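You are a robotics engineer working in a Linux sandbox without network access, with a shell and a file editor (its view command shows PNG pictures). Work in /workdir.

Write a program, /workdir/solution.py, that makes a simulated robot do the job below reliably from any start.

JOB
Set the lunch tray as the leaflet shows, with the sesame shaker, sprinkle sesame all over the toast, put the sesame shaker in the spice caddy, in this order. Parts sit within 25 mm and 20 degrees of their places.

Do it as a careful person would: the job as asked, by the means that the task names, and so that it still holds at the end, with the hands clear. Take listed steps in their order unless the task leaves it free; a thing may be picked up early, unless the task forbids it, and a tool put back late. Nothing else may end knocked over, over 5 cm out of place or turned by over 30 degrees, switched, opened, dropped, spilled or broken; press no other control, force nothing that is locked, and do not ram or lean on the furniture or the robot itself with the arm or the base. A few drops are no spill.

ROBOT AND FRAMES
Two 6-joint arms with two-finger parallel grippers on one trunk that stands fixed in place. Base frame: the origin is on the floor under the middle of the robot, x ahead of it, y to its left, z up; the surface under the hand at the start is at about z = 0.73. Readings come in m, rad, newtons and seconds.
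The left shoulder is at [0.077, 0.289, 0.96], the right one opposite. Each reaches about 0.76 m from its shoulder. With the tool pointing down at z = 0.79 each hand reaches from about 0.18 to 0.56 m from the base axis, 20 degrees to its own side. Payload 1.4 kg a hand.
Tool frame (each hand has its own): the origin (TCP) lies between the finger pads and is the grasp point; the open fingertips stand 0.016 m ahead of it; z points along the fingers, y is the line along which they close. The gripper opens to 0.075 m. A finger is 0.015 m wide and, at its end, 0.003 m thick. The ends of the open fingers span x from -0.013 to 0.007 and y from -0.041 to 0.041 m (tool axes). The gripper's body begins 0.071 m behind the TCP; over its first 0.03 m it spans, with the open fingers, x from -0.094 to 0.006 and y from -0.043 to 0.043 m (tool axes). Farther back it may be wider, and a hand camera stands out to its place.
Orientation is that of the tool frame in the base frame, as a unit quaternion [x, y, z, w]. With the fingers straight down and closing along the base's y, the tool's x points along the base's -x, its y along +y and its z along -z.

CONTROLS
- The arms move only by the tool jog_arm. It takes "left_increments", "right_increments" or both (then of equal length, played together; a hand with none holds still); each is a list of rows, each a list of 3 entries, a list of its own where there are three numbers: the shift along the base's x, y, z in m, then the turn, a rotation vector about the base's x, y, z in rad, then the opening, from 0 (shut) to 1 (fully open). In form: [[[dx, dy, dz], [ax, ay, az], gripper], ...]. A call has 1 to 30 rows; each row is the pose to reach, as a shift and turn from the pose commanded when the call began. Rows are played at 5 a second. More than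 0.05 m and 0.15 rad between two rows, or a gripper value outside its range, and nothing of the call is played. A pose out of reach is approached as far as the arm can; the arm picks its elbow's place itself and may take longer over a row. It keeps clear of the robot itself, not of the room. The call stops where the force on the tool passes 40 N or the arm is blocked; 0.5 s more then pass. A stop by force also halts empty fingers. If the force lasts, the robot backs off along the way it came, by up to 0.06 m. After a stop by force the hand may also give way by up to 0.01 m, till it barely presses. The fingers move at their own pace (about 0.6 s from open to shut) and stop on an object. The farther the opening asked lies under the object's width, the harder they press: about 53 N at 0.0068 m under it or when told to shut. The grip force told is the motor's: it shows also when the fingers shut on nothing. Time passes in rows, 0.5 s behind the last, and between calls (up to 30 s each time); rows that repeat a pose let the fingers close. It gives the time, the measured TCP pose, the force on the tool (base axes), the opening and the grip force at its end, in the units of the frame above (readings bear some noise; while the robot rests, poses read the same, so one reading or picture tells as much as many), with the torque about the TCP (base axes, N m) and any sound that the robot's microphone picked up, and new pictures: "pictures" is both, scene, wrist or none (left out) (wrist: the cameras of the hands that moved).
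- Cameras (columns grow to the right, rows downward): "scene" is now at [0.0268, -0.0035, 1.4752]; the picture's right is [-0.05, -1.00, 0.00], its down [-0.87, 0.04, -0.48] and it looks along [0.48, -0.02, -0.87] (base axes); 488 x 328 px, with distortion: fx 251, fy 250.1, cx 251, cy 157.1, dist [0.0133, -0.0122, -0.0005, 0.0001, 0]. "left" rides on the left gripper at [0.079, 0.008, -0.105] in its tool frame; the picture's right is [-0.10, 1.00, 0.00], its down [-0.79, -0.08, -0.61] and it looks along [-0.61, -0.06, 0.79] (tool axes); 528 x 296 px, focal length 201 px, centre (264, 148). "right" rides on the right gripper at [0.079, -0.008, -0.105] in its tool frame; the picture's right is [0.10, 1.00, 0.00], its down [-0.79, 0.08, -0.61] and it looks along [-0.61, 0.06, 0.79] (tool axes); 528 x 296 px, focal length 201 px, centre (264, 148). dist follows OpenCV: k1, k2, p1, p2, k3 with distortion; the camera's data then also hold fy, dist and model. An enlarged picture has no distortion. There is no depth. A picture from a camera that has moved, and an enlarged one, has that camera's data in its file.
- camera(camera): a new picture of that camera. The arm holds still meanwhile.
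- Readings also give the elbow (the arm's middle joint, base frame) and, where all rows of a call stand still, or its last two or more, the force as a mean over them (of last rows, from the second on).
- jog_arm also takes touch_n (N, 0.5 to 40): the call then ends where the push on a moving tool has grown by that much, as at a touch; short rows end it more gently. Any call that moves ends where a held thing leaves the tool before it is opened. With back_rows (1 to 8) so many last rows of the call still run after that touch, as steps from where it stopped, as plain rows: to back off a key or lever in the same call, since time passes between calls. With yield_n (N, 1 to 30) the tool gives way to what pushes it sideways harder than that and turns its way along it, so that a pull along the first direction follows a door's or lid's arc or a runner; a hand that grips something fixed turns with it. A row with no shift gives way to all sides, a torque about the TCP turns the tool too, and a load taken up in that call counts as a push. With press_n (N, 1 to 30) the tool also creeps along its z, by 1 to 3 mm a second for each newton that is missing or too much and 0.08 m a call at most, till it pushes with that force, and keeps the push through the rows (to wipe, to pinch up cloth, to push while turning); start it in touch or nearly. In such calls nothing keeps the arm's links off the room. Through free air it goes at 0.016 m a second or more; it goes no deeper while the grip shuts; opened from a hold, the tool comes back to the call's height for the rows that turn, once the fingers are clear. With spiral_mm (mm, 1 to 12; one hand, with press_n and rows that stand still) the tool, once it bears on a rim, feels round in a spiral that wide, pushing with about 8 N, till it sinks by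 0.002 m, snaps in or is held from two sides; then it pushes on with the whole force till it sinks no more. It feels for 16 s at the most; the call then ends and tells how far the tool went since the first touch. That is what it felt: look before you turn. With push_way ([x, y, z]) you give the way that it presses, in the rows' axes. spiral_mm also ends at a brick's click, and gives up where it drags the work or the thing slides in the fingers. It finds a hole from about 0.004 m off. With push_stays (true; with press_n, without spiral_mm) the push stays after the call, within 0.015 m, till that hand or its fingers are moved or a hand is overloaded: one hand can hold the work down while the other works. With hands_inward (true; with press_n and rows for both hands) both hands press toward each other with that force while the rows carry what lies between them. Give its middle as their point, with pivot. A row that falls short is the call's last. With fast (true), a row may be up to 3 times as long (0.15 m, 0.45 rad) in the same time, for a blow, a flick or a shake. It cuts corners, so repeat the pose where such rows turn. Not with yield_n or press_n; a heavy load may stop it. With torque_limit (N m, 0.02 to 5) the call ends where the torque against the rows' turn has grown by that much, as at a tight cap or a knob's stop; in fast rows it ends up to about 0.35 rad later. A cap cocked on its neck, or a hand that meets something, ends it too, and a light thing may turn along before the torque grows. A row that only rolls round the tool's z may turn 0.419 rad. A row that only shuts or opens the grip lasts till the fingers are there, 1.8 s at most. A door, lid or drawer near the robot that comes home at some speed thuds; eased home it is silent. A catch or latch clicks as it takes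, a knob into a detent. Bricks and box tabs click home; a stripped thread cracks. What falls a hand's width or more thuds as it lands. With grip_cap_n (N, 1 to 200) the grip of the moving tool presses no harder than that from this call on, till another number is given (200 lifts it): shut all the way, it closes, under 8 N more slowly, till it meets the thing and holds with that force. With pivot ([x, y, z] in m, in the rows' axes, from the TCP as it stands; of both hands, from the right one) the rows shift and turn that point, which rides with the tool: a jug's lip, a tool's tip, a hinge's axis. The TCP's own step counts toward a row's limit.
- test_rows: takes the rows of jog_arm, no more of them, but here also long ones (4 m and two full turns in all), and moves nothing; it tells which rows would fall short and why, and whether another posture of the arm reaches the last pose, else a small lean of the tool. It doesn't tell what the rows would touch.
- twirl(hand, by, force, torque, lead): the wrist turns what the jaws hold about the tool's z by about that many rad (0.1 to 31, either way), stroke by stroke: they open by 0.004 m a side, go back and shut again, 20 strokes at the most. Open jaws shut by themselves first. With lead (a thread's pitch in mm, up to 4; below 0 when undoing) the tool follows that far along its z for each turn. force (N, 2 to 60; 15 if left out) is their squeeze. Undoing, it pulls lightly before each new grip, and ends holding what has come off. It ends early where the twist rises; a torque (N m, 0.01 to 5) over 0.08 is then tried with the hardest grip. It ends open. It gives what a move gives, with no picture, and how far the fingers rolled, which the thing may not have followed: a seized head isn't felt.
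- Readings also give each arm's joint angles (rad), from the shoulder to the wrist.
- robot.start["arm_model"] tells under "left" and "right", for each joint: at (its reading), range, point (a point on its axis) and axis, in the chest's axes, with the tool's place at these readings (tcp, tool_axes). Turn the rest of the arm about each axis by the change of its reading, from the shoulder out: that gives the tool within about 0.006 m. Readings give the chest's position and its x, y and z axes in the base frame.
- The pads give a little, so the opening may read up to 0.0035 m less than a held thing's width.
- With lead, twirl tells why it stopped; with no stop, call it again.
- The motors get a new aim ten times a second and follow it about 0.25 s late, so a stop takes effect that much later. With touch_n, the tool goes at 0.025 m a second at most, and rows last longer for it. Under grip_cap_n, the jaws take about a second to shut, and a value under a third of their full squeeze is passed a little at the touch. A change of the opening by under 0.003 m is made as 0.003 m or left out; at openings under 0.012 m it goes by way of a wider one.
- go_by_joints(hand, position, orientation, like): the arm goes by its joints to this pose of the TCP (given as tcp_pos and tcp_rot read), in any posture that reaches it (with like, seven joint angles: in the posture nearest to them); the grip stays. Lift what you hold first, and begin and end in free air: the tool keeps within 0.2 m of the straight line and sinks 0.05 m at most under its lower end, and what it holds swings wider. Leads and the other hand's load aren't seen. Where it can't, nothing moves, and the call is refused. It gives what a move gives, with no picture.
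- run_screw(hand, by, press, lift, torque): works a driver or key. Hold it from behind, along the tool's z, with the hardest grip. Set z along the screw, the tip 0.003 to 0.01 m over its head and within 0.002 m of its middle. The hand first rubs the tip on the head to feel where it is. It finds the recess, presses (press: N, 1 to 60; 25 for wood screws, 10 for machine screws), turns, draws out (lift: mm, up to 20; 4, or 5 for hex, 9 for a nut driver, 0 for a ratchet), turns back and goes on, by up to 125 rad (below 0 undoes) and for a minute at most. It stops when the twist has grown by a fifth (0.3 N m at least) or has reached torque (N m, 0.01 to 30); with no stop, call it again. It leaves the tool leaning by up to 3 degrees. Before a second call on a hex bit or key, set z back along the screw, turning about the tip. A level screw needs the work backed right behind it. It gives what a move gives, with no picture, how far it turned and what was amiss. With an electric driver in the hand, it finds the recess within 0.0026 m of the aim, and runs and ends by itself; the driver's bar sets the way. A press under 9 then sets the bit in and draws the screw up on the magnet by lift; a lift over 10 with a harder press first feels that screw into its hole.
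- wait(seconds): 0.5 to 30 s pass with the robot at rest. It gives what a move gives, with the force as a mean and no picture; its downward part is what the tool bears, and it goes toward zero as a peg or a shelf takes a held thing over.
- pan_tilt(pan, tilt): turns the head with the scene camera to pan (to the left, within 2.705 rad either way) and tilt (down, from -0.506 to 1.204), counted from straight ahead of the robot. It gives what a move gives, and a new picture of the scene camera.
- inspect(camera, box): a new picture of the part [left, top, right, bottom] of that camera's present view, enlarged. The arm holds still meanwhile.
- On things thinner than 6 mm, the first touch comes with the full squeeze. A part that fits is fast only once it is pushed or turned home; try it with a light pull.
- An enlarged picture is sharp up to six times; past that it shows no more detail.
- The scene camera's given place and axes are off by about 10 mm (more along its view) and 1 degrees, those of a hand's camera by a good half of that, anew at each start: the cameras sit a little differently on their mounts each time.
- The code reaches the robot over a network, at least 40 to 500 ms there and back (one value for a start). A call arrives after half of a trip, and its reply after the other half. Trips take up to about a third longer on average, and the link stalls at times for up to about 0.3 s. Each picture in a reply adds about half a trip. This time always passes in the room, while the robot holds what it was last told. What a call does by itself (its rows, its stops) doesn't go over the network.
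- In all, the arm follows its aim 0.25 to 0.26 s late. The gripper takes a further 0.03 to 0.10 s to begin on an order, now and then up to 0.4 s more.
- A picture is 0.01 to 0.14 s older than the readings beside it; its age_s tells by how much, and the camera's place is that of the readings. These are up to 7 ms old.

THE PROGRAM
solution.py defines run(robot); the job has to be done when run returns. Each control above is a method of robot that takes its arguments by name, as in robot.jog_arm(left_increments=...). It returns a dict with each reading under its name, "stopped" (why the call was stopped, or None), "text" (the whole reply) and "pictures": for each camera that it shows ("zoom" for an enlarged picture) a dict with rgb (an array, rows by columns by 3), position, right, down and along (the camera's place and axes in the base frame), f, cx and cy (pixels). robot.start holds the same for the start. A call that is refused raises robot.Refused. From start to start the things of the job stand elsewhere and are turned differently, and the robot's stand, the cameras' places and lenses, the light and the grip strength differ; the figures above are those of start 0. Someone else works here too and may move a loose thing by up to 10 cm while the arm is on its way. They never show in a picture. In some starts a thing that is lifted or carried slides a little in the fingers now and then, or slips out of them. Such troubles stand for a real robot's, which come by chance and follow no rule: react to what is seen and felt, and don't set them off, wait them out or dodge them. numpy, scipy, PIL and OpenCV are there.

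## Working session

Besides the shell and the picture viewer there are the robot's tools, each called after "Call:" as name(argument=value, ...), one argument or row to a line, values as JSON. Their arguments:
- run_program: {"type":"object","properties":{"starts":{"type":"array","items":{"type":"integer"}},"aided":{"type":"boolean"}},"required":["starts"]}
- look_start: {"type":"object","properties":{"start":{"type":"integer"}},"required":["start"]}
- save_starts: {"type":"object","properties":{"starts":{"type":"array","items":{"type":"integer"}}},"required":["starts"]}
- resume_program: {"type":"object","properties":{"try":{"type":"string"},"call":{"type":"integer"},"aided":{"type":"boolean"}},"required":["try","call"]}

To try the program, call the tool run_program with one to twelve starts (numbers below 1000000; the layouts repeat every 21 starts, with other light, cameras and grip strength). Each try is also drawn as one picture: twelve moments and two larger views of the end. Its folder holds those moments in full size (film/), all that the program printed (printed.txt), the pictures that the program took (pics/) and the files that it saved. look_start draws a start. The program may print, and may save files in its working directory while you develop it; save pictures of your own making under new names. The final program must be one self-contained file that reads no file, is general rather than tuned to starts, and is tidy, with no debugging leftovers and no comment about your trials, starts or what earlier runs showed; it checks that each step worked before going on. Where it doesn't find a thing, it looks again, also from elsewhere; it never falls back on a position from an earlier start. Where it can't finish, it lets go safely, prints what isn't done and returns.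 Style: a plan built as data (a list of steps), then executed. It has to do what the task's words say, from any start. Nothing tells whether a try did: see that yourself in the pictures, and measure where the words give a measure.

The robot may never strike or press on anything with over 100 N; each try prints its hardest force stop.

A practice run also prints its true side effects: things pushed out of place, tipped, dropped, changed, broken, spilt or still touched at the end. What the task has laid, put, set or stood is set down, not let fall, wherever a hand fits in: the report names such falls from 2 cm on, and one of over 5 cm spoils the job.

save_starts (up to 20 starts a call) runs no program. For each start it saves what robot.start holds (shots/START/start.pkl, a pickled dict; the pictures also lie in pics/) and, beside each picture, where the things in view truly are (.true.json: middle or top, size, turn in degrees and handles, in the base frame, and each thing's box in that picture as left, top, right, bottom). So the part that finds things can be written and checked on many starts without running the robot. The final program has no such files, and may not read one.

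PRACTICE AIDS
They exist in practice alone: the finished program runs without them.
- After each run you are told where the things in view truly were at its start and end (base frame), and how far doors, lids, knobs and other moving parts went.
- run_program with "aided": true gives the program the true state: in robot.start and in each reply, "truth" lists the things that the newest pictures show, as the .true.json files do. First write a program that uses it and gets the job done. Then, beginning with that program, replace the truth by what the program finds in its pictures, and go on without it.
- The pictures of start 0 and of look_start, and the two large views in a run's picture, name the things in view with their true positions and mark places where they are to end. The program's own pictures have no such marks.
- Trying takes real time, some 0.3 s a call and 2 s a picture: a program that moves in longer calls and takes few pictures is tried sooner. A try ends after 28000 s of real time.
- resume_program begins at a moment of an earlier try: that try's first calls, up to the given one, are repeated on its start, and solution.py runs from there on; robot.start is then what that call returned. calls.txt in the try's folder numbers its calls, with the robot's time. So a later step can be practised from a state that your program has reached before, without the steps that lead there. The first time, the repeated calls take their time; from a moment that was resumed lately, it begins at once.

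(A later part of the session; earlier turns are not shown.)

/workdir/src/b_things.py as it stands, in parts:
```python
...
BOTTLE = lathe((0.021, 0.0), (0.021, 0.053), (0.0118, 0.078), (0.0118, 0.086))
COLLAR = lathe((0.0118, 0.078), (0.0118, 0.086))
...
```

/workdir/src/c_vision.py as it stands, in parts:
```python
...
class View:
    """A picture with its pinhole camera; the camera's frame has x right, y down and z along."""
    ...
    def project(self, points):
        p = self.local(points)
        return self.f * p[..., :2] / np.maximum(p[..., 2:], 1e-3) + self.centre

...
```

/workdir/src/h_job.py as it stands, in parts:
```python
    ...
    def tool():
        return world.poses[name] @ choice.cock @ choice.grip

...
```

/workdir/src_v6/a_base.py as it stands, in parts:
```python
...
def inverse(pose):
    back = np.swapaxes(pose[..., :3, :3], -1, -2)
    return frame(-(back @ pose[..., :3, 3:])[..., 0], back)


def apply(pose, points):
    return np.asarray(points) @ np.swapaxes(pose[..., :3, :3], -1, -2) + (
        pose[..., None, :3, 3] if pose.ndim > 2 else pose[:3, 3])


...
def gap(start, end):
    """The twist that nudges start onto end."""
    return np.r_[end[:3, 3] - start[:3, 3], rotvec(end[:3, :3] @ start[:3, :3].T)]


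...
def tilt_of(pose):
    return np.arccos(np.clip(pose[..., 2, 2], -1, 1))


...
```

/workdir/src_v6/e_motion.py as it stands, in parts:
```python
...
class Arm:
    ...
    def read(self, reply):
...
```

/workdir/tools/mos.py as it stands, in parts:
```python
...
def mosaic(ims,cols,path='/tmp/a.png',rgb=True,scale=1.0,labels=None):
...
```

```bash
cd /workdir; cat src/h_job.py
```

```text
# ---------------------------------------------------------------- handling things

def grasp(world, name, choice):
    """Comes down on a thing, looking on the way, and grips it."""
    arm, opening = choice.arm, HOLDS[name].opening

    def tool():
        return world.poses[name] @ choice.cock @ choice.grip

    def over():
        return standoff(name, world.poses[name], tool())

    stops = route(arm, arm.joints(over())[0], world.poses, opening)
    arm.opening = opening
    arm.follow(joint_line(*stops[:-1]))
    world.look(arm, name)
    arm.reach(over(), 0.03, 0.003)
    world.look(arm, name)
    arm.reach(over(), within=0.002)
    world.taken.add(name)
    arm.reach(tool())
    close_on(arm, name)


def take(world, name, choice):
    """Grips a thing, lifts it clear and brings it upright."""
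    grasp(world, name, choice)
    arm, start, others = choice.arm, world.poses[name] @ choice.cock, without(world.poses, name)
    arm.held, arm.grip = name, inverse(start) @ arm.tool
    rise = rise_needed(apply(start, thing_points(name))[None], others)[0]
    hover(world, arm, lambda: shifted(start, max(rise, 0.012) * UP))
    if tilt_of(start) > ASKEW:
        level = righted(arm, name, arm.grip, world.poses[name], others)
        if level:
            arm.follow(level[1], 0.02)
            hover(world, arm, lambda: level[0])


def close_on(arm, name):
    """Grips a thing. The fingers land up to a millimetre off their aim, so a frail one is felt for, ever narrower."""
    hold = HOLDS[name]
    for opening in hold.width + np.linspace(0.0006, -0.0004, 40) if hold.frail else [0.0]:
        if hold.frail:
            arm.fingers(opening + 0.0035)
        arm.fingers(opening, hold.force)
        if arm.feels(name, 0.6) and not (hold.frail and arm.width > hold.width - 0.00025):
            return
        if arm.width < hold.width - 0.0009 and arm.squeeze < 0.2:
            break
    arm.fingers(hold.opening)
    raise Trouble(f"the fingers didn't close on the {name}")


def hover(world, arm, goal, anchor=None):
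    """Brings the held thing to a pose nearby, and corrects that till the camera sees it there and level."""
    points = thing_points(arm.held)
    for _ in range(4):
        arm.reach(goal() @ arm.grip, 0.008, 0.002)
        world.look(arm, anchor)
        if abs(apply(world.poses[arm.held], points) - apply(goal(), points)).max() < 0.004:
            return


def carry(world, arm, goal):
    """Brings the held thing over a goal; returns the turn about its axis that suits there, or None if none does."""
    name, start = arm.held, upright(arm.tool @ inverse(arm.grip))
    others, spins = without(world.poses, name), spins_of(name)
    costs = grip_costs(arm, name, goal, release_pose(name, goal, spins @ arm.grip), release_width(name), others, 0.0)
    costs += [0.15 * abs(wrap(yaw_of(goal @ spin) - yaw_of(start))) for spin in spins]
    for k in np.argsort(costs)[:np.isfinite(costs).sum()]:
        if travel(world, arm, goal @ spins[k]):
            return spins[k]
    return None


def travel(world, arm, goal):
    """Carries the held thing upright to just over a pose, if there is a way."""
    start = shifted(upright(arm.tool @ inverse(arm.grip)), -0.012 * UP)
    way = carry_route(arm, arm.held, arm.grip, start, goal, without(world.poses, arm.held))
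    if way:
        arm.follow(joint_line(arm.q, way[1][0]), 0.01)
        arm.follow(way[1], HOLDS[arm.held].speed)
        world.put(arm.held, arm.tool @ inverse(arm.grip))
    return bool(way)


def set_down(world, arm, goal, anchor=None):
    """Lowers the held thing from over its goal, looking on the way, and lets it go."""
    name = arm.held
    world.look(arm, anchor)
    height = world.poses[name][2, 3] - goal()[2, 3]
    for stop in (height, 0.02) if height > 0.04 else (height,):
        hover(world, arm, lambda: shifted(goal(), max(stop, 0.012) * UP), anchor)
    tool = release_pose(name, goal(), arm.grip)
    arm.reach(shifted(tool, 0.004 * UP), 0.008)
    arm.follow(joint_line(arm.q, arm.joints(shifted(tool, -0.0015 * UP))[0]), 0.004)
    let_go(world, arm, name, goal())


def let_go(world, arm, name, pose):
    arm.held = None
    arm.fingers(max(arm.width + 0.011, 0.013))
    world.put(name, pose)
    arm.follow(joint_line(arm.q, arm.joints(standoff(name, pose, arm.tool))[0]), 0.012)


def hold_aside(world, arm):
    """Brings the held thing over a free spot on the arm's own side, and returns its pose on that spot."""
    spots = free_spots(arm.held, world.poses, world.top)
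    spots = spots[np.argsort(np.linalg.norm(spots[:, :2] - [0.3, 0.45 * SIDE[arm.hand]], axis=1))]
    for spot, turned in product(spread_out(spots, 40), (0.0, -0.6, 0.6)):
        pose = frame(spot, about(2, yaw_of(arm.tool @ inverse(arm.grip)) + turned))
        spin = carry(world, arm, pose)
        if spin is not None:
            return pose @ spin
    raise Trouble(f"no free spot for the {arm.held}")


def set_aside(world, arm):
    pose = hold_aside(world, arm)
    set_down(world, arm, lambda: pose)


def fetch(world, name, goal, further=None):
    """The arm that holds a thing with a grip that suits its goal."""
    for _ in range(6):
        for arm in world.arms:
            if arm.held == name:
                return arm
        world.require(name)
        choice = choose_grip(world.arms, name, world.poses[name], goal(), world.poses, further)
        if choice is None:
            make_way(world, name, goal(), further)
        else:
            take(world, name, choice)
    raise Trouble(f"no grip for the {name}")


def make_way(world, name, goal, further):
    """Moves a thing to where a grip suits its goal, or else moves what leaves no room for the hand."""
    relay = choose_relay(world.arms, name, goal, world.poses, world.top, further) if name != "straw" else None
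    if relay is not None:
        arm = fetch(world, name, lambda: relay)
        spin = carry(world, arm, relay)
        if spin is None:
            raise Trouble(f"no way to carry the {name}")
        set_down(world, arm, lambda: relay @ spin)
    else:
        other = in_the_way(world.arms, name, goal, world.poses)
        if other is None:
            raise Trouble(f"no grip for the {name}")
        set_aside(world, fetch(world, other, lambda: None))
    world.survey()


def stand_up(world, name):
    """Takes a thing that lies, with the hand slanted over its top end, and turns it upright; returns the arm."""
    lying = FALLS[name].lying

    def slant(arm, grip):
        grip = inverse(lying) @ grip
        if name == "straw":
            return sight_cost(arm, grip)
        return 0.0 if apply(grip, BODY_CORNERS)[:, 2].min() > 0.006 and (grip @ arm.mount)[2, 3] > 0.036 else np.inf

    arm = fetch(world, fallen(name), lambda: None, slant)
    grip = max(inverse(lying) @ spins_of(fallen(name)) @ arm.grip, key=tilt_of)
    level = righted(arm, name, grip, arm.tool @ inverse(grip), without(world.poses, fallen(name)))
    if level is None:
        raise Trouble(f"no way to turn the {name} upright")
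    world.forget(fallen(name))
    arm.held, arm.grip = name, grip
    arm.follow(level[1], 0.02)
    hover(world, arm, lambda: level[0])
    world.missing.discard(name)
    return arm


def bring(world, step, further=None):
    """Holds a step's thing over its place; returns the arm and that place's pose as a function."""
    def goal():
        return world.poses[step.anchor] @ frame(step.place)

    for _ in range(2):
        arm = fetch(world, step.thing, goal, further)
        spin = carry(world, arm, goal())
        if spin is not None:
            return arm, lambda: goal() @ spin
        if step.thing != "straw":
            set_aside(world, arm)
            world.survey()
    raise Trouble(f"no way to carry the {step.thing}")


def set_thing(world, step):
    arm, goal = bring(world, step)
    set_down(world, arm, goal, step.anchor)


def stands(world, step):
    """Whether the latest pictures show a thing at its place."""
    if world.missing & {step.thing, step.anchor} or step.thing in world.held():
        return False
    off = inverse(world.poses[step.anchor] @ frame(step.place)) @ world.poses[step.thing]
    period = SHAPES[step.thing].period
    return np.linalg.norm(off[:2, 3]) < 0.017 and (not period or abs(wrap(yaw_of(off), period)) < np.radians(13))


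# ---------------------------------------------------------------- room at the tray's near edge

NEAREST_PLACE = 0.225


def lack_of_room(world, step):
    """How much farther from the robot a place on the tray has to lie for a hand to fit in there."""
    return NEAREST_PLACE - apply(inverse(world.poses["robot"]) @ world.poses["tray"], step.place)[0]


def has_room(world, step):
    return "tray" in world.poses and lack_of_room(world, step) < 0.02


def slide_tray(world, step):
    """Pinches the tray's rim and drags it a little away from the robot."""
    tray, shift = world.poses["tray"], np.array([min(lack_of_room(world, step), 0.04), 0.0, 0.0])
    grips, costs = grips_for("tray")
    choices = [Choice(cost, arm, spin @ grip, frame()) for arm, spin in product(world.arms, spins_of("tray"))
               for grip, cost in zip(grips, costs + grip_costs(
                   arm, "tray", tray, tray @ spin @ grips, HOLDS["tray"].opening, without(world.poses, "tray")))]
    choice = min(choices, key=itemgetter(0))
    if not np.isfinite(choice.cost):
        raise Trouble("no grip for the tray")
    grasp(world, "tray", choice)
    try:
        choice.arm.reach(shifted(choice.arm.tool, shift), 0.005, 0.006)
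    finally:
        let_go(world, choice.arm, "tray", shifted(world.poses["tray"], shift))


# ---------------------------------------------------------------- the straw

PECK_DEPTH, PECK_GAIN, PECK_RISE, TEST_DEPTH = 0.004, 0.0006, 0.012, 0.012


def straw_end(world, arm):
    """Where an enlarged picture shows the straw to end on the milk's top, from the hole: toward the camera, across.

    Also returns those two directions, and the line of sight scaled to sink by 1.
    """
    view = world.hand_view(arm, arm.box_round(apply(world.poses["milk"], [0, 0, MILK_TOP]), 130))
    spreads = {"milk": looseness(0.003, 0.003, 0.003, 0.02)}
    poses, seen, _ = fit(view, {"milk": world.poses["milk"]}, spreads, reaches=(24, 16, 10, 6, 4, 3))
    hole = apply(poses["milk"], [0, 0, MILK_TOP])
    sight = hole - view.pose[:3, 3]
    toward = unit(-sight * [1, 1, 0])
    axes = np.array([toward, np.cross(UP, toward)])
    straw = cv2.morphologyEx(np.uint8(view.layer("rosy") > 0.5), cv2.MORPH_OPEN, np.ones((5, 5)))
    points = (view.on_level(np.argwhere(straw)[:, ::-1], hole[2]) - hole) @ axes.T
    points = points[np.linalg.norm(points, axis=1) < 0.024]
    if seen["milk"][0] < 0.3 or not len(points):
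        raise Trouble("the straw and its hole aren't both seen")
    farthest = points[:, 0].max()
    return np.array([farthest, points[points[:, 0] > farthest - 0.004, 1].mean()]), axes, sight / -sight[2]


def enter_hole(world, arm):
    """Pecks at the milk's top, aiming anew from where the tip came down, till the straw is in the hole.

    A tip that only seems to be in slides up in the fingers when it is pushed, and then leaves the hole with the
    hand's first step back. Returns how far the straw has slid in such tests.
    """
    tip = (arm.tool @ inverse(arm.grip))[:3, 3]
    end, axes, sight = straw_end(world, arm)
    shift = ([STRAW_RADIUS, 0] - end) @ axes + sight * (tip[2] - world.poses["milk"][2, 3] - MILK_TOP) - PECK_DEPTH * UP
    slid = 0.0
    while slid < 0.045:
        arm.creep(tip, (shift[2] + PECK_RISE) * UP, shift + PECK_RISE * UP, shift)
        end, axes, _ = straw_end(world, arm)
        shift, slid = 0.7 * ([STRAW_RADIUS, 0] - end) @ axes - PECK_GAIN * UP, slid + PECK_GAIN
        if np.all(abs(end - [0.0031, 0]) < [0.001, 0.0013]):
            back = 0.008 * UP + 0.005 * np.sign(end[1]) * axes[1]
            arm.creep(tip, -TEST_DEPTH * UP)
            arm.creep(tip, back[2] * UP, back)
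            if np.all(abs(straw_end(world, arm)[0] - [0.0025, 0]) < 0.0022):
                return slid
            shift, slid = shift - back, slid + TEST_DEPTH
    raise Trouble("the straw doesn't find the hole")


def stick_in(world, step):
    """Brings the straw over its hole and into it, and slides it to the bottom."""
    arm, goal = bring(world, step, sight_cost)
    if world.look(arm, step.anchor)["straw"][0] < 0.3 and arm.squeeze < 0.4:
        arm.held = None
        raise Slip("straw")
    hover(world, arm, lambda: shifted(goal(), (MILK_TOP - SEAT + 0.012) * UP), step.anchor)
    slid = enter_hole(world, arm)
    tool = goal() @ arm.grip
    room = apply(tool, finger_points(arm.width))[:, 2].min() - (world.poses["milk"][2, 3] + MILK_TOP + 0.008)
    arm.follow(joint_line(arm.q, arm.joints(shifted(tool, -min(slid, room) * UP))[0]), 0.006)
    let_go(world, arm, "straw", goal())


# ---------------------------------------------------------------- the sesame

ENOUGH_SEEDS = 16
TIP_PER_SEED = np.radians(1 / 35)  # seeds come out only down to a level, so the shaker is tipped ever farther


def dose(world, arm, way, spots, tips):
    """Tips the shaker over the toast, shakes it once over each spot at that spot's tip, and sets it upright again."""
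    shakers = tipped(world.poses["toast"], TOAST_SPOTS[[spots[0], *spots]], [DRY_TIP, *tips], *way)
    shakers = cleared(arm, arm.grip, shakers, world.poses)
    level = righted(arm, "shaker", arm.grip, shakers[0], without(world.poses, "shaker"), upright(world.poses["shaker"]))
    if not (level and travel(world, arm, shifted(level[0], -0.012 * UP))):
        raise Trouble("no way to carry the shaker to the toast")
    world.look(arm, "plate")
    arm.follow(level[1][::-1], 0.03)
    try:
        for shaker in shakers[1:]:
            back, forth = arm.joints(np.array([shaker @ SHAKE, shaker]) @ arm.grip)[0]
            arm.follow(joint_line(arm.q, forth), 0.015)
            arm.play([back, forth], fast=True)
    finally:
        if arm.held:
            arm.follow(joint_line(arm.q, *level[1]), 0.03)


def sprinkle(world, step):
    """Doses the toast's barest spots till none is bare, or till the shaker has slid and needs a new grip."""
    def stowed():
        return world.poses["shaker"] if "caddy" in world.missing else world.poses["caddy"] @ frame(CADDY_FLOOR * UP)

    arm = fetch(world, "shaker", stowed, lambda arm, grip: choose_pour(arm, grip, world.poses)[0])
    hold_aside(world, arm)
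    counts, grip, flows = world.seed_counts(), arm.grip, False
    tip, rate = LEAST_TIP + max(counts.sum(), 0) * TIP_PER_SEED, 1.2
    while counts.min() < ENOUGH_SEEDS and np.linalg.norm(gap(grip, arm.grip)[:3]) < 0.005:
        spots = np.sort(np.argsort(np.maximum(counts, 2), kind="stable")[:min(np.sum(counts < ENOUGH_SEEDS), 5)])
        tips = tip + np.radians(rate) * np.arange(len(spots))
        way, most = farthest_pour(arm, world.poses, tips[-1])
        if most < tip - np.radians(2):
            break
        dose(world, arm, way, spots, np.minimum(tips, most))
        hold_aside(world, arm)
        before, counts = counts, world.seed_counts()
        gain = np.sum(counts - before)
        if flows and gain < 4 * len(spots) - 6:
            break
        flows, tip = flows or gain > 50, tips[-1] + np.radians(rate)
        rate = np.interp(gain / len(spots), [25, 60], [1.2, 0.6])
    world.sprinkled = counts.min() >= ENOUGH_SEEDS * 0.6
    if not world.sprinkled:
        set_aside(world, arm)


def is_sprinkled(world, step):
    return world.sprinkled


# ---------------------------------------------------------------- the job

class Step(NamedTuple):
    """What is done with a thing, how the result is checked, and its place in the frame of an anchor."""
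    act: Callable
    is_done: Callable
    thing: str
    anchor: str
    place: tuple = (0.0, 0.0, 0.0)


# The tray's x points to the leaflet's right, its y to the leaflet's top.
PLAN = [
    Step(set_thing, stands, "plate", "tray", (-0.072, -0.031, TRAY_FLOOR)),
    Step(set_thing, stands, "bowl", "tray", (0.106, -0.025, TRAY_FLOOR)),
    Step(set_thing, stands, "salad", "tray", (0.025, 0.082, TRAY_FLOOR)),
    Step(set_thing, stands, "milk", "tray", (0.135, 0.089, TRAY_FLOOR)),
    Step(stick_in, stands, "straw", "milk", (0.0, 0.0, SEAT)),
    Step(set_thing, stands, "mandarin", "tray", (-0.134, 0.097, TRAY_FLOOR)),
    Step(set_thing, stands, "jelly", "tray", (-0.062, 0.099, TRAY_FLOOR)),
    Step(slide_tray, has_room, "tray", "robot", (0.086, -0.107, TRAY_FLOOR)),
    Step(set_thing, stands, "spoon", "tray", (0.086, -0.107, TRAY_FLOOR)),
    Step(sprinkle, is_sprinkled, "shaker", "toast"),
    Step(set_thing, stands, "shaker", "caddy", (0.0, 0.0, CADDY_FLOOR)),
]
TRIES = 8


def work(world, step):
    """Does a step, after putting down what it doesn't need and setting its thing up if that has toppled."""
    for arm in world.arms:
        if arm.held not in (None, step.thing):
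            set_aside(world, arm)
            world.survey()
    if fallen(step.thing) in world.poses:
        arm = stand_up(world, step.thing)
        if step.thing != "straw":
            set_aside(world, arm)
            world.survey()
    world.require(step.anchor)
    if not world.held():
        world.require(step.thing)
    if not step.is_done(world, step):
        step.act(world, step)


def attempt(action, world, *arguments):
    """Runs an action and tells whether it went through."""
    try:
        action(world, *arguments)
    except Exception as trouble:
        print(f"{type(trouble).__name__}: {trouble}")
        if isinstance(trouble, Slip):
            world.forget(*trouble.args)
        return False
    return True


def run(robot):
    """Does the first step whose result isn't seen, and looks again, till all are done or out of tries."""
    world, tries = World(robot), dict.fromkeys(PLAN, TRIES)
    while True:
        attempt(World.survey, world)
        left = [step for step in PLAN if not step.is_done(world, step)]
        step = next((step for step in left if tries[step]), None)
        if step is None:
            break
        tries[step] -= 1
        if not attempt(work, world, step):
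            for arm in world.arms:
                if arm.held:
                    attempt(hold_aside, world, arm)
            if not world.held():
                world.missing.add(step.thing)
    for arm in world.arms:
        if not arm.held or attempt(set_aside, world, arm):
            attempt(World.park, world, arm)
    for step in left:
        print(f"Not done: {step.act.__name__} {step.thing}, {step.anchor}")
```

```bash
cd /workdir; cat dev/log.py dev/t_hold.py; cat tools/build.sh tools/sub.py tools/sum.sh tools/lg.sh tools/dv.py
```

```text
# ---- dev logging (not part of the final program)
import pickle,sys,traceback,time
NAMES={'tray':'lunch tray','plate':'toast plate','bowl':'goulash bowl','salad':'sprout salad dish','milk':'small milk pack','mandarin':'mandarin','jelly':'grape jelly cup','spoon':'school spoon','straw':'drinking straw','shaker':'sesame shaker','caddy':'caddy','toast':'honey toast','fallen shaker':'sesame shaker','fallen straw':'drinking straw','fallen milk':'small milk pack','fallen jelly':'grape jelly cup'}
np.set_printoptions(precision=1,suppress=True,linewidth=200)
LOG=open('log.txt','w'); STATE={'n':0,'truth':{},'pic':0,'clock':0}
def log(*a): print('[%d]'%STATE['n'],*a,file=LOG,flush=True)
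def _tr(r):
    for t in r.get('truth',None) or []:
        old=STATE['truth'].get(t['name']); STATE['truth'][t['name']]=t
        if old and t['name']!='honey toast' and NAMES.get(STATE.get('last'))!=t['name']:
            a,b=(np.array(x.get('centre',x.get('top'))) for x in (old,t))
            if np.linalg.norm(a-b)>0.005: log('  MOVED',t['name'],a*1000,'->',b*1000,'tilt',t.get('tilt'),'yaw',old.get('yaw'),t.get('yaw'))
T0=time.time(); WATCH=3000
class Watchdog(BaseException): pass
class Spy:
    def __init__(s,robot):
        s.r=robot; s.start=robot.start; s.Refused=robot.Refused; _tr(robot.start)
        if not all(h in s.start.get('pictures',{}) for h in SIDE):
            rs={h:robot.camera(camera=h) for h in SIDE}; s.start={**s.start,**rs['left'],'pictures':{h:rs[h]['pictures'][h] for h in SIDE}}
    def __getattr__(s,k):
        f=getattr(s.r,k)
        def g(**kw):
            if time.time()-T0>WATCH: log('WATCHDOG'); raise Watchdog()
            r=f(**kw); STATE['n']+=1; STATE['reply']=r; _tr(r)
            for h in SIDE:
                if h+'_force' in r: STATE[h]=np.array(r[h+'_force'])
            extra=[l for l in r.get('text','').split('\n') if not l.startswith(('left_','right_','clock','chest','head','left joints','right joints'))]
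            if k not in('inspect','camera','pan_tilt','test_rows') and (extra or r.get('stopped')): log('  !',k,r.get('stopped'),' | '.join(extra)[:300])
            return r
        return g
def truth_of(n):
    t=STATE['truth'].get(NAMES.get(n))
    return '' if not t else 'TRUE %s z0 %s tilt %s yaw %s'%(t.get('centre',t.get('top')),t.get('foot_top_z',[0])[0],t.get('tilt'),t.get('yaw'))
def overlay(view,poses,tag):
    im=np.clip(view.rgb,0,255).astype(np.uint8); im[view.blocked>0]=im[view.blocked>0]//4*3
    for name,col,pts,nrm in visible_edges(view,poses,list(poses)):
        for u in view.project(pts): cv2.circle(im,tuple(np.round(u*16).astype(int)),12,(0,255,255),-1,cv2.LINE_AA,4)
    cv2.putText(im,'%d %s'%(STATE['n'],tag),(4,28),0,0.45,(255,0,255),1,cv2.LINE_AA)
    cv2.imwrite('v%03d.jpg'%STATE['n'],im[...,::-1],[1,88])
def wrap_after(owner,name,after,before=None):
    f=getattr(owner,name) if not isinstance(owner,dict) else owner[name]
    def g(*a,**k):
        if before: before(*a,**k)
        out=f(*a,**k)
        if after: after(out,*a,**k)
        return out
    if isinstance(owner,dict): owner[name]=g
    else: setattr(owner,name,g)
G=globals()
def _ti(self,*a): Exception.__init__(self,*a); log('TROUBLE',str(self))
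Trouble.__init__=_ti
def _hv(out,w,arm,box=None): STATE['view']=out; STATE['before']=arm.tool; STATE['fits']=[]
wrap_after(World,'hand_view',_hv)
def _fit(out,*a,**k): STATE.setdefault('fits',[]).append(out)
wrap_after(G,'fit',_fit)
_look0=World.look
def _look(w,arm,target=None):
    try: return _look0(w,arm,target)
    finally:
        d=gap(STATE['before'],arm.tool)*1000; n=arm.held or target; s=''; seen={}
        for f in STATE['fits']: seen.update(f[1])
        if n in w.poses: s='%s pos %s tilt %.1f %s'%(n,w.poses[n][:3,3]*1000,np.degrees(tilt_of(w.poses[n])),truth_of(n))
        log('look',arm.hand[0],target,'d',d.round().astype(int),' '.join('%s %.2f/%d'%(k[:3],*v) for k,v in seen.items() if v[1]),'|',s)
        overlay(STATE['view'],w.shaped(),str(n))
World.look=_look
def _se(out,w,arm):
    m=STATE['fits'][-1][0]['milk']; st=arm.tool@inverse(arm.grip); v=STATE['view']
    cv2.imwrite('e%03d.png'%STATE['n'],cv2.getRectSubPix(np.clip(v.rgb,0,255).astype(np.uint8),(140,140),tuple(v.project(apply(m,[0,0,MILK_TOP]))))[...,::-1])
    t=STATE['truth'].get(NAMES['straw'])
    log('end',out[0]*1000,'read z %.1f seen z %.1f'%((st-w.poses['milk'])[2,3]*1000-72,(st-m)[2,3]*1000-72),'F',STATE[arm.hand],t and 'true z %.0f tilt %s'%(t['foot_top_z'][0]*1000-806,t['tilt']))
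wrap_after(G,'straw_end',_se)
wrap_after(G,'enter_hole',lambda out,*a: log('ENTER',out))
wrap_after(G,'sticks_out',lambda out,*a: log('sticks_out',out))
def _scan(out,w,view,names,camera=None):
    pickle.dump(dict(jpg=cv2.imencode('.jpg',np.clip(view.rgb,0,255).astype(np.uint8),[1,97])[1],blocked=np.packbits(view.blocked>0),pose=view.pose,f=view.f,centre=view.centre,poses=dict(w.poses),truth=dict(STATE['truth']),missing=set(w.missing)),open('s%03d.pkl'%STATE['n'],'wb'))
    log('scan missing',w.missing or '',' '.join('%s%.2f'%(k[:3],v) for k,v in STATE.pop('sc',{}).items())); overlay(view,{k:v for k,v in w.poses.items() if k in SHAPES},'scan')
wrap_after(World,'scan',_scan)
def _det(out,view,name,*a,**k): STATE.setdefault('sc',{})[name]=out[0]
wrap_after(G,'detect',_det)
def _reach(out,arm,tool,*a,**k):
    e=gap(arm.tool,tool)*1000
    if np.linalg.norm(e[:3])>2.5 or abs(STATE[arm.hand]).max()>7: log('  reach err',e,'F',STATE[arm.hand])
wrap_after(Arm,'reach',_reach)
def _fing(out,arm,opening,force=200):
  if not 0.005<opening<0.011 or arm.squeeze>0.3: log('  fingers %.3f'%opening,'width %.4f'%arm.width,'grip',STATE['reply'][arm.hand+'_grip_force'],'F',STATE[arm.hand])
wrap_after(Arm,'fingers',_fing)
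def _mount(out,view,tool,width): log('mount',None if out is None else gap(inverse(tool)@view.given,out)*1000)
wrap_after(G,'fit_mount',_mount)
def _take(w,name,c): STATE['last']=None; log('TAKE',name,c.arm.hand,'tilt %.0f'%(180-np.degrees(tilt_of(c.grip))),'at',c.grip[:3,3]*1000,'cock',rotvec(c.cock[:3,:3]).round(2).tolist(),'cost %.1f'%c.cost,'cpu %.0f'%time.process_time())
wrap_after(G,'grasp',None,_take)
def _hov(w,arm,*a,**k): STATE['last']=arm.held
wrap_after(G,'hover',None,_hov)
wrap_after(G,'choose_relay',lambda out,*a,**k: log('RELAY',None if out is None else out[:3,3]*1000))
wrap_after(G,'carry_route',lambda out,*a,**k: STATE.__setitem__('way',out))
wrap_after(G,'travel',lambda out,w,arm,g: out and log('  travel heights',(STATE['way'][2]-TABLE)*1000,'cost %.2f'%STATE['way'][0]))
def _specks(out,plan):
    im=np.clip(plan,0,255).astype(np.uint8); raw=im.copy()
    for u in out: im[u[1],u[0]]=(0,255,255)
    cv2.imwrite('t%03d.png'%STATE['n'],np.hstack([raw,im])[...,::-1]); STATE['specks']=out
wrap_after(G,'specks',_specks)
def _bare(out,w):
    t=w.poses['toast']; s=STATE['specks']*0.0006+t[:2,3]-0.1; s=s[np.linalg.norm(s-w.poses['plate'][:2,3],axis=1)<0.083]
    on=(abs((s-t[:2,3])@t[:2,:2])<[0.058,0.052]).all(1); old=STATE.get('seeds'); STATE['seeds']=s; txt=''
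    log('seeds',out,'n',len(s),'on',on.sum(),txt)
wrap_after(World,'seed_counts',_bare)
def _cl(out,*a): STATE['cl']=out
wrap_after(G,'cleared',_cl)
def _dose(out,w,arm,way,spots,tips):
    log('  dose spots',spots,'tips',np.degrees(tips),'way',np.degrees(way),'mouth',((apply(STATE['cl'][1:],[MOUTH])[:,0,2]-w.poses['toast'][2,3]-0.02)*1000).round())
wrap_after(G,'dose',_dose)
def _bp(out,views,name,point,poses,top):
    pose=out[1]; log('best_pose',len(views),'%.2f'%out[0],apply(pose,FALLS[name].length/2*UP)*1000,'tilt %.0f head %.0f'%(np.degrees(tilt_of(pose)),np.degrees(np.arctan2(pose[1,2],pose[0,2]))),truth_of(name))
    if len(views)>1:
        ims=[]
        for v in views:
            u=v.project(point); k=v.f/np.linalg.norm(point-v.pose[:3,3])*0.17; im=np.clip(v.rgb,0,255).astype(np.uint8)
            im=cv2.resize(cv2.getRectSubPix(im,(int(k),int(k)),tuple(u)),(260,260))
            for _,_,pts in FALLS[name].looks: cv2.polylines(im,[cv2.convexHull(np.int32((v.project(apply(pose,pts))-u)*260/int(k)+130))],True,(0,255,255),1)
            ims.append(im)
        cv2.imwrite('f%03d.jpg'%STATE['n'],np.hstack(ims)[...,::-1])
        pickle.dump(dict(views=[dict(jpg=cv2.imencode('.jpg',np.clip(v.rgb,0,255).astype(np.uint8),[1,97])[1],blocked=np.packbits(v.blocked>0),pose=v.pose,f=v.f,centre=v.centre) for v in views],name=name,point=point,poses=dict(poses),top=top,truth=dict(STATE['truth'])),open('f%03d.pkl'%STATE['n'],'wb'))
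wrap_after(G,'best_pose',_bp)
wrap_after(G,'in_the_way',lambda out,*a: log('IN THE WAY',out))
_att0=attempt
def attempt(action,world,*a):
    def act(*b):
        try: action(*b)
        except Trouble: raise
        except Exception: log('TROUBLE CRASH',traceback.format_exc()[-700:]); raise
    return _att0(act,world,*a)
_run0=run
def run(robot):
    try: _run0(Spy(robot))
    except Watchdog: print('watchdog')
    except Exception: print(traceback.format_exc()[-600:])
    log('END cpu %.0f'%time.process_time())
    T=STATE['truth']
    if 'lunch tray' in T:
        t=T['lunch tray']; y=np.radians(t['yaw']); y=np.radians(-125)+wrap(y+np.radians(125),np.pi); tr=frame(t['centre'],about(2,y))
        log('FINAL',' '.join('%s%s'%(s.thing[:3],((apply(inverse(tr),T[NAMES[s.thing]]['centre'])-s.place)[:2]*1000).round().astype(int)) for s in PLAN if s.anchor=='tray' and NAMES[s.thing] in T))

# ---- dev: pictures of held things with known in-hand changes
import os
RNG=np.random.default_rng(int.from_bytes(os.urandom(4),'little'))
HOLDS['shaker']=HOLDS['shaker']._replace(force=200)
def _run0(robot):
    w=World(robot); w.survey(); data=[]
    for name,test in (('shaker',lambda a,g:(g@a.mount)[2,3]>0.15 and tilt_of(g)<2.4),('shaker',lambda a,g:(g@a.mount)[2,3]<0.08),('milk',lambda a,g:tilt_of(g)<2.9)):
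        c=choose_grip(w.arms,name,w.poses[name],None,w.poses,lambda a,g: 0 if test(a,g) else np.inf)
        if c is None: log('no grip',name); continue
        arm=c.arm
        try:
            grasp(w,name,c); thing=w.poses[name]; grip0=inverse(thing)@arm.tool; rec=dict(name=name,mount=arm.mount,grip=grip0,views=[]); data.append(rec)
            for k in range(7):
                grip=inverse(thing)@arm.tool; down=arm.tool
                up=shifted(down,(0.012 if k==0 else RNG.uniform(0.012,0.05))*UP)
                if k: 
                    up=nudged(up,np.r_[0,0,0,0,0,RNG.uniform(-0.3,0.3)])
                    if arm.joints(up)[1]<0.05: up=shifted(down,0.02*UP)
                arm.reach(up,0.012,0.004); v=arm.view()
                rec['views'].append(dict(rgb=v.rgb.astype(np.uint8),blocked=np.packbits(v.blocked>0),pose=v.pose,f=v.f,centre=v.centre,grip=grip,tool=arm.tool,width=arm.width))
                arm.reach(shifted(down,0.008*UP),0.012,0.004); arm.reach(down,0.005); arm.fingers(HOLDS[name].opening)
                if k==6: break
                for _ in range(200):
                    swing=RNG.uniform(-0.45,0.45)*(k%3!=2)*(1 if name=='shaker' else 0.4); slide=RNG.uniform(0,0.018)*(k%3!=0); side=RNG.uniform(-0.006,0.006)*(k>2)
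                    t=thing@grip0; t=shifted(t,slide*UP+side*np.cross(t[:3,1],UP))@frame(rotation=about(1,swing))
                    q,room=arm.joints(t)
                    if room>0.05 and hand_clearance(arm,q[None],HOLDS[name].opening,w.poses,name)[0]>0.003: break
                else: break
                arm.reach(t,0.01); close_on(arm,name)
            arm.follow(joint_line(arm.q,arm.joints(standoff(name,thing,arm.tool))[0]),0.012)
        except Trouble as t:
            print(t); arm.fingers(OPENING)
        pickle.dump(data,open('hold.pkl','wb')); w.survey()
#!/bin/bash
# usage: build.sh [extra dev file ...]  -> solution.py
cd /workdir; cat src/*.py "$@" > solution.py; python3 -m py_compile solution.py && wc -l solution.py
def sub(f,a,b):
    f=f if f[0]=='/' else '/workdir/'+('' if '/' in f else 'src/')+f; s=open(f).read(); assert s.count(a)>=1,(f,a); open(f,'w').write(s.replace(a,b))
def between(f,a,b,new):
    f=f if f[0]=='/' else '/workdir/'+('' if '/' in f else 'src/')+f; s=open(f).read(); i=s.index(a); j=s.index(b,i+1) if b else len(s); open(f,'w').write(s[:i]+new+s[j:])
#!/bin/bash
# summary of runs: tools/sum.sh 040
for d in /workdir/runs/$1_start*; do echo "== ${d##*/}"; grep -E "TROUBLE|RELAY|MOVED|FINAL|END|scan missing \{|  ! |ENTER" $d/log.txt | cut -c1-170 | awk '{k=$2 $3 $4 $5 $6 $7; if (c[k]++<2) print}' | head -${2:-14}; grep seeds $d/log.txt | tail -1 | cut -c1-90; echo "doses $(grep -c dose $d/log.txt) $(grep dose $d/log.txt | tail -1 | cut -c1-80)"; done
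#!/bin/bash
# short log: tools/lg.sh 047_start0 'pattern'
grep -E "${2:-TROUBLE|RELAY|MOVED|TAKE|best_pose|CYCLE|DROP|WAY|seeds|dose|END}" /workdir/runs/$1/log.txt | sed -E 's/(tra|lea|toa|pla|bow|mil|jel|man|sal|spo|cad|str) ?[0-9.]+(\/[0-9]+)? //g; s/ +/ /g; s/cock \[0.0, 0.0, 0.0\] //' | cut -c1-${3:-170}
import sys,glob,pickle,time
sys.path[:0]=['/workdir/tools']
from mos import mosaic
import os
for _f in sorted(glob.glob('/workdir/src/*.py')): exec(compile(open(_f).read(),_f,'exec'))
np.set_printoptions(precision=3,suppress=True,linewidth=170)
NAMES={'tray':'lunch tray','plate':'toast plate','bowl':'goulash bowl','salad':'sprout salad dish','milk':'small milk pack','mandarin':'mandarin','jelly':'grape jelly cup','spoon':'school spoon','straw':'drinking straw','shaker':'sesame shaker','caddy':'caddy'}
def true_poses(T):
    P={}
    for k,n in NAMES.items():
        if n in T:
            t=T[n]; c=t.get('centre',t.get('top')); z=t['foot_top_z'][0] if 'foot_top_z' in t else 0.73
            P[k]=frame([c[0],c[1],z],about(2,np.radians(t['yaw'])))
    return P
def draw(view,poses,scale=1):
    im=np.clip(view.rgb,0,255).astype(np.uint8); im[view.blocked>0]//=2
    im=cv2.resize(im,None,fx=scale,fy=scale,interpolation=cv2.INTER_CUBIC)
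    for name,col,pts,nrm in visible_edges(view,poses,list(poses)):
        for u in view.project(pts): cv2.circle(im,tuple(np.round(((u+0.5)*scale-0.5)*16).astype(int)),16,(0,255,255),-1,cv2.LINE_AA,4)
    return im
def tool_of(r,h): return frame(r[h+'_tcp_pos'],Rotation.from_quat(r[h+'_tcp_rot']).as_matrix())
def q_of(r,h): return np.delete(r[h+'_joint angles'],2)
def block_hand(v,mount,width):
    keep=v.pose; v.pose=mount
    for s in (-1,1):
        c=finger_corners(width,s)
        for k in range(3): v.block(c[4*k:4*k+8],3)
    v.block(BODY_CORNERS,3); v.pose=keep
def load_scan(f):
    d=pickle.load(open(f,'rb')); rgb=cv2.imdecode(d['jpg'],1); P=d['pose']
    v=View(dict(rgb=rgb,position=P[:3,3],right=P[:3,0],down=P[:3,1],along=P[:3,2],f=d['f'],cx=d['centre'][0]+0.5,cy=d['centre'][1]+0.5))
    v.blocked=np.unpackbits(d['blocked'])[:rgb.shape[0]*rgb.shape[1]].reshape(rgb.shape[:2]).astype(np.float32)
    return v,d
```

```bash
cd /workdir; cat tools/mos.py; cat > /tmp/hd.py <<'E'
exec(open('/workdir/tools/dv.py').read())
def load_hold(s):
    D=pickle.load(open(f'/workdir/runs/051_start{s}/hold.pkl','rb'))
    for rec in D:
        vs=[]
        for d in rec['views']:
            P=d['pose']; rgb=d['rgb']
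            v=View(dict(rgb=rgb,position=P[:3,3],right=P[:3,0],down=P[:3,1],along=P[:3,2],f=d['f'],cx=d['centre'][0]+0.5,cy=d['centre'][1]+0.5))
            v.blocked=np.unpackbits(d['blocked'])[:rgb.shape[0]*rgb.shape[1]].reshape(rgb.shape[:2]).astype(np.float32)
            v.grip=d['grip']; v.tool=d['tool']; v.width=d['width']; vs.append(v)
        rec['vs']=vs
    return D
E
cat > /tmp/h1.py <<'E'
exec(open('/tmp/hd.py').read())
ims=[];labs=[]
for s in (109,144,13,15):
    for rec in load_hold(s):
        print(s,rec['name'],len(rec['vs']),'tilt %.0f'%(180-np.degrees(tilt_of(rec['grip']))),'cam',(rec['grip']@rec['mount'])[:3,3], [ (gap(inverse(rec['grip']),inverse(v.grip))*[1000,1000,1000,57,57,57]).round().astype(int).tolist() for v in rec['vs']])
        if rec['name']=='shaker':
          for v in rec['vs'][:6]:
            im=v.rgb.astype(np.uint8).copy()
            pose=v.tool@inverse(v.grip)
            for pts in (BOTTLE,COLLAR):
                cv2.polylines(im,[cv2.convexHull(np.int32(v.project(apply(pose,pts))))],True,(0,255,255),1)
            ims.append(im[0:296,130:400]); labs.append(str(s))
mosaic(ims,6,'/tmp/a.png',labels=labs)
E
python3 /tmp/h1.py
```

```text
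import cv2,numpy as np,sys
def mosaic(ims,cols,path='/tmp/a.png',rgb=True,scale=1.0,labels=None):
    h=max(i.shape[0] for i in ims); w=max(i.shape[1] for i in ims)
    rows=(len(ims)+cols-1)//cols
    M=np.zeros((rows*h,cols*w,3),np.uint8)
    for k,i in enumerate(ims):
        if i.ndim==2: i=np.dstack([i]*3)
        i=np.ascontiguousarray(i[:,:,::-1] if rgb else i)
        if labels: cv2.putText(i,str(labels[k]),(4,16),0,0.55,(0,255,0),2)
        M[k//cols*h:k//cols*h+i.shape[0],k%cols*w:k%cols*w+i.shape[1]]=i
    if scale!=1: M=cv2.resize(M,None,fx=scale,fy=scale,interpolation=cv2.INTER_AREA if scale<1 else cv2.INTER_CUBIC)
    cv2.imwrite(path,M)
if __name__=='__main__':
    cols=int(sys.argv[1]); sc=float(sys.argv[2])
    mosaic([cv2.imread(f) for f in sys.argv[3:]],cols,rgb=False,scale=sc,labels=[f.split('/')[-1][:-4] for f in sys.argv[3:]])
109 shaker 7 tilt 46 cam [-0.125 -0.059  0.068] [[0, 0, 0, 0, 0, 0], [-11, 1, 6, 0, -15, 0], [12, 1, 8, 0, 1, 0], [6, -1, 7, 0, 0, 0], [5, -1, -5, 0, 8, 0], [-18, -4, 27, 1, -26, 0], [9, -1, 10, 1, 0, 0]]
109 milk 7 tilt 24 cam [0.104 0.008 0.111] [[0, 0, 0, 0, 0, 0], [10, -3, -3, 0, 10, 0], [16, 3, 12, 0, 8, 0], [7, 2, 17, 0, 0, 0], [-4, 0, 1, 0, -1, 0], [0, 2, 11, -1, -6, 0], [1, -1, 13, 0, 0, 0]]
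144 shaker 3 tilt 41 cam [-0.126  0.04   0.078] [[0, 0, 0, 0, 0, 0], [-12, 0, 7, 0, -14, 0], [-3, 0, 6, 0, -4, 0]]
144 milk 7 tilt 41 cam [-0.127 -0.006  0.071] [[0, 0, 0, 0, 0, 0], [-6, 0, 1, 0, -4, 0], [10, 0, 3, 0, 5, 0], [0, 0, 2, 0, 0, 0], [-4, 1, -1, 0, -3, 0], [-6, -1, 8, 0, -5, 0], [10, 0, 6, 0, 0, 0]]
13 shaker 7 tilt 41 cam [-0.123  0.039  0.077] [[0, 0, 0, 0, 0, 0], [-5, 1, 5, 0, -9, 1], [10, -1, 11, 0, -1, 0], [8, 2, 11, -1, 0, 0], [10, 0, -11, 0, 16, 0], [-12, 0, 12, 0, -23, 0], [13, 3, 11, 0, 0, 0]]
13 milk 3 tilt 24 cam [-0.024 -0.003  0.165] [[0, 0, 0, 0, 0, 0], [3, 1, 1, 0, 3, 0], [-8, 1, 8, 0, -3, 0]]
15 shaker 7 tilt 41 cam [-0.122 -0.028  0.073] [[0, 0, 0, 0, 0, 0], [7, 1, -6, 0, 9, 0], [13, 1, 10, 0, 3, 0], [3, 2, 4, 0, 0, 0], [4, 0, -4, 0, 3, 0], [4, 1, 16, 0, -6, 0], [6, 0, 7, 0, 0, 0]]
15 milk 7 tilt 46 cam [-0.141 -0.013  0.065] [[0, 0, 0, 0, 0, 0], [-2, 2, -2, -1, 1, 0], [20, 2, 6, 0, 8, 0], [11, 1, 11, 0, 0, 0], [-5, 3, 3, 0, -4, 1], [-6, -4, 10, 1, -8, -1], [-2, 0, 8, 0, 0, 0]]
```

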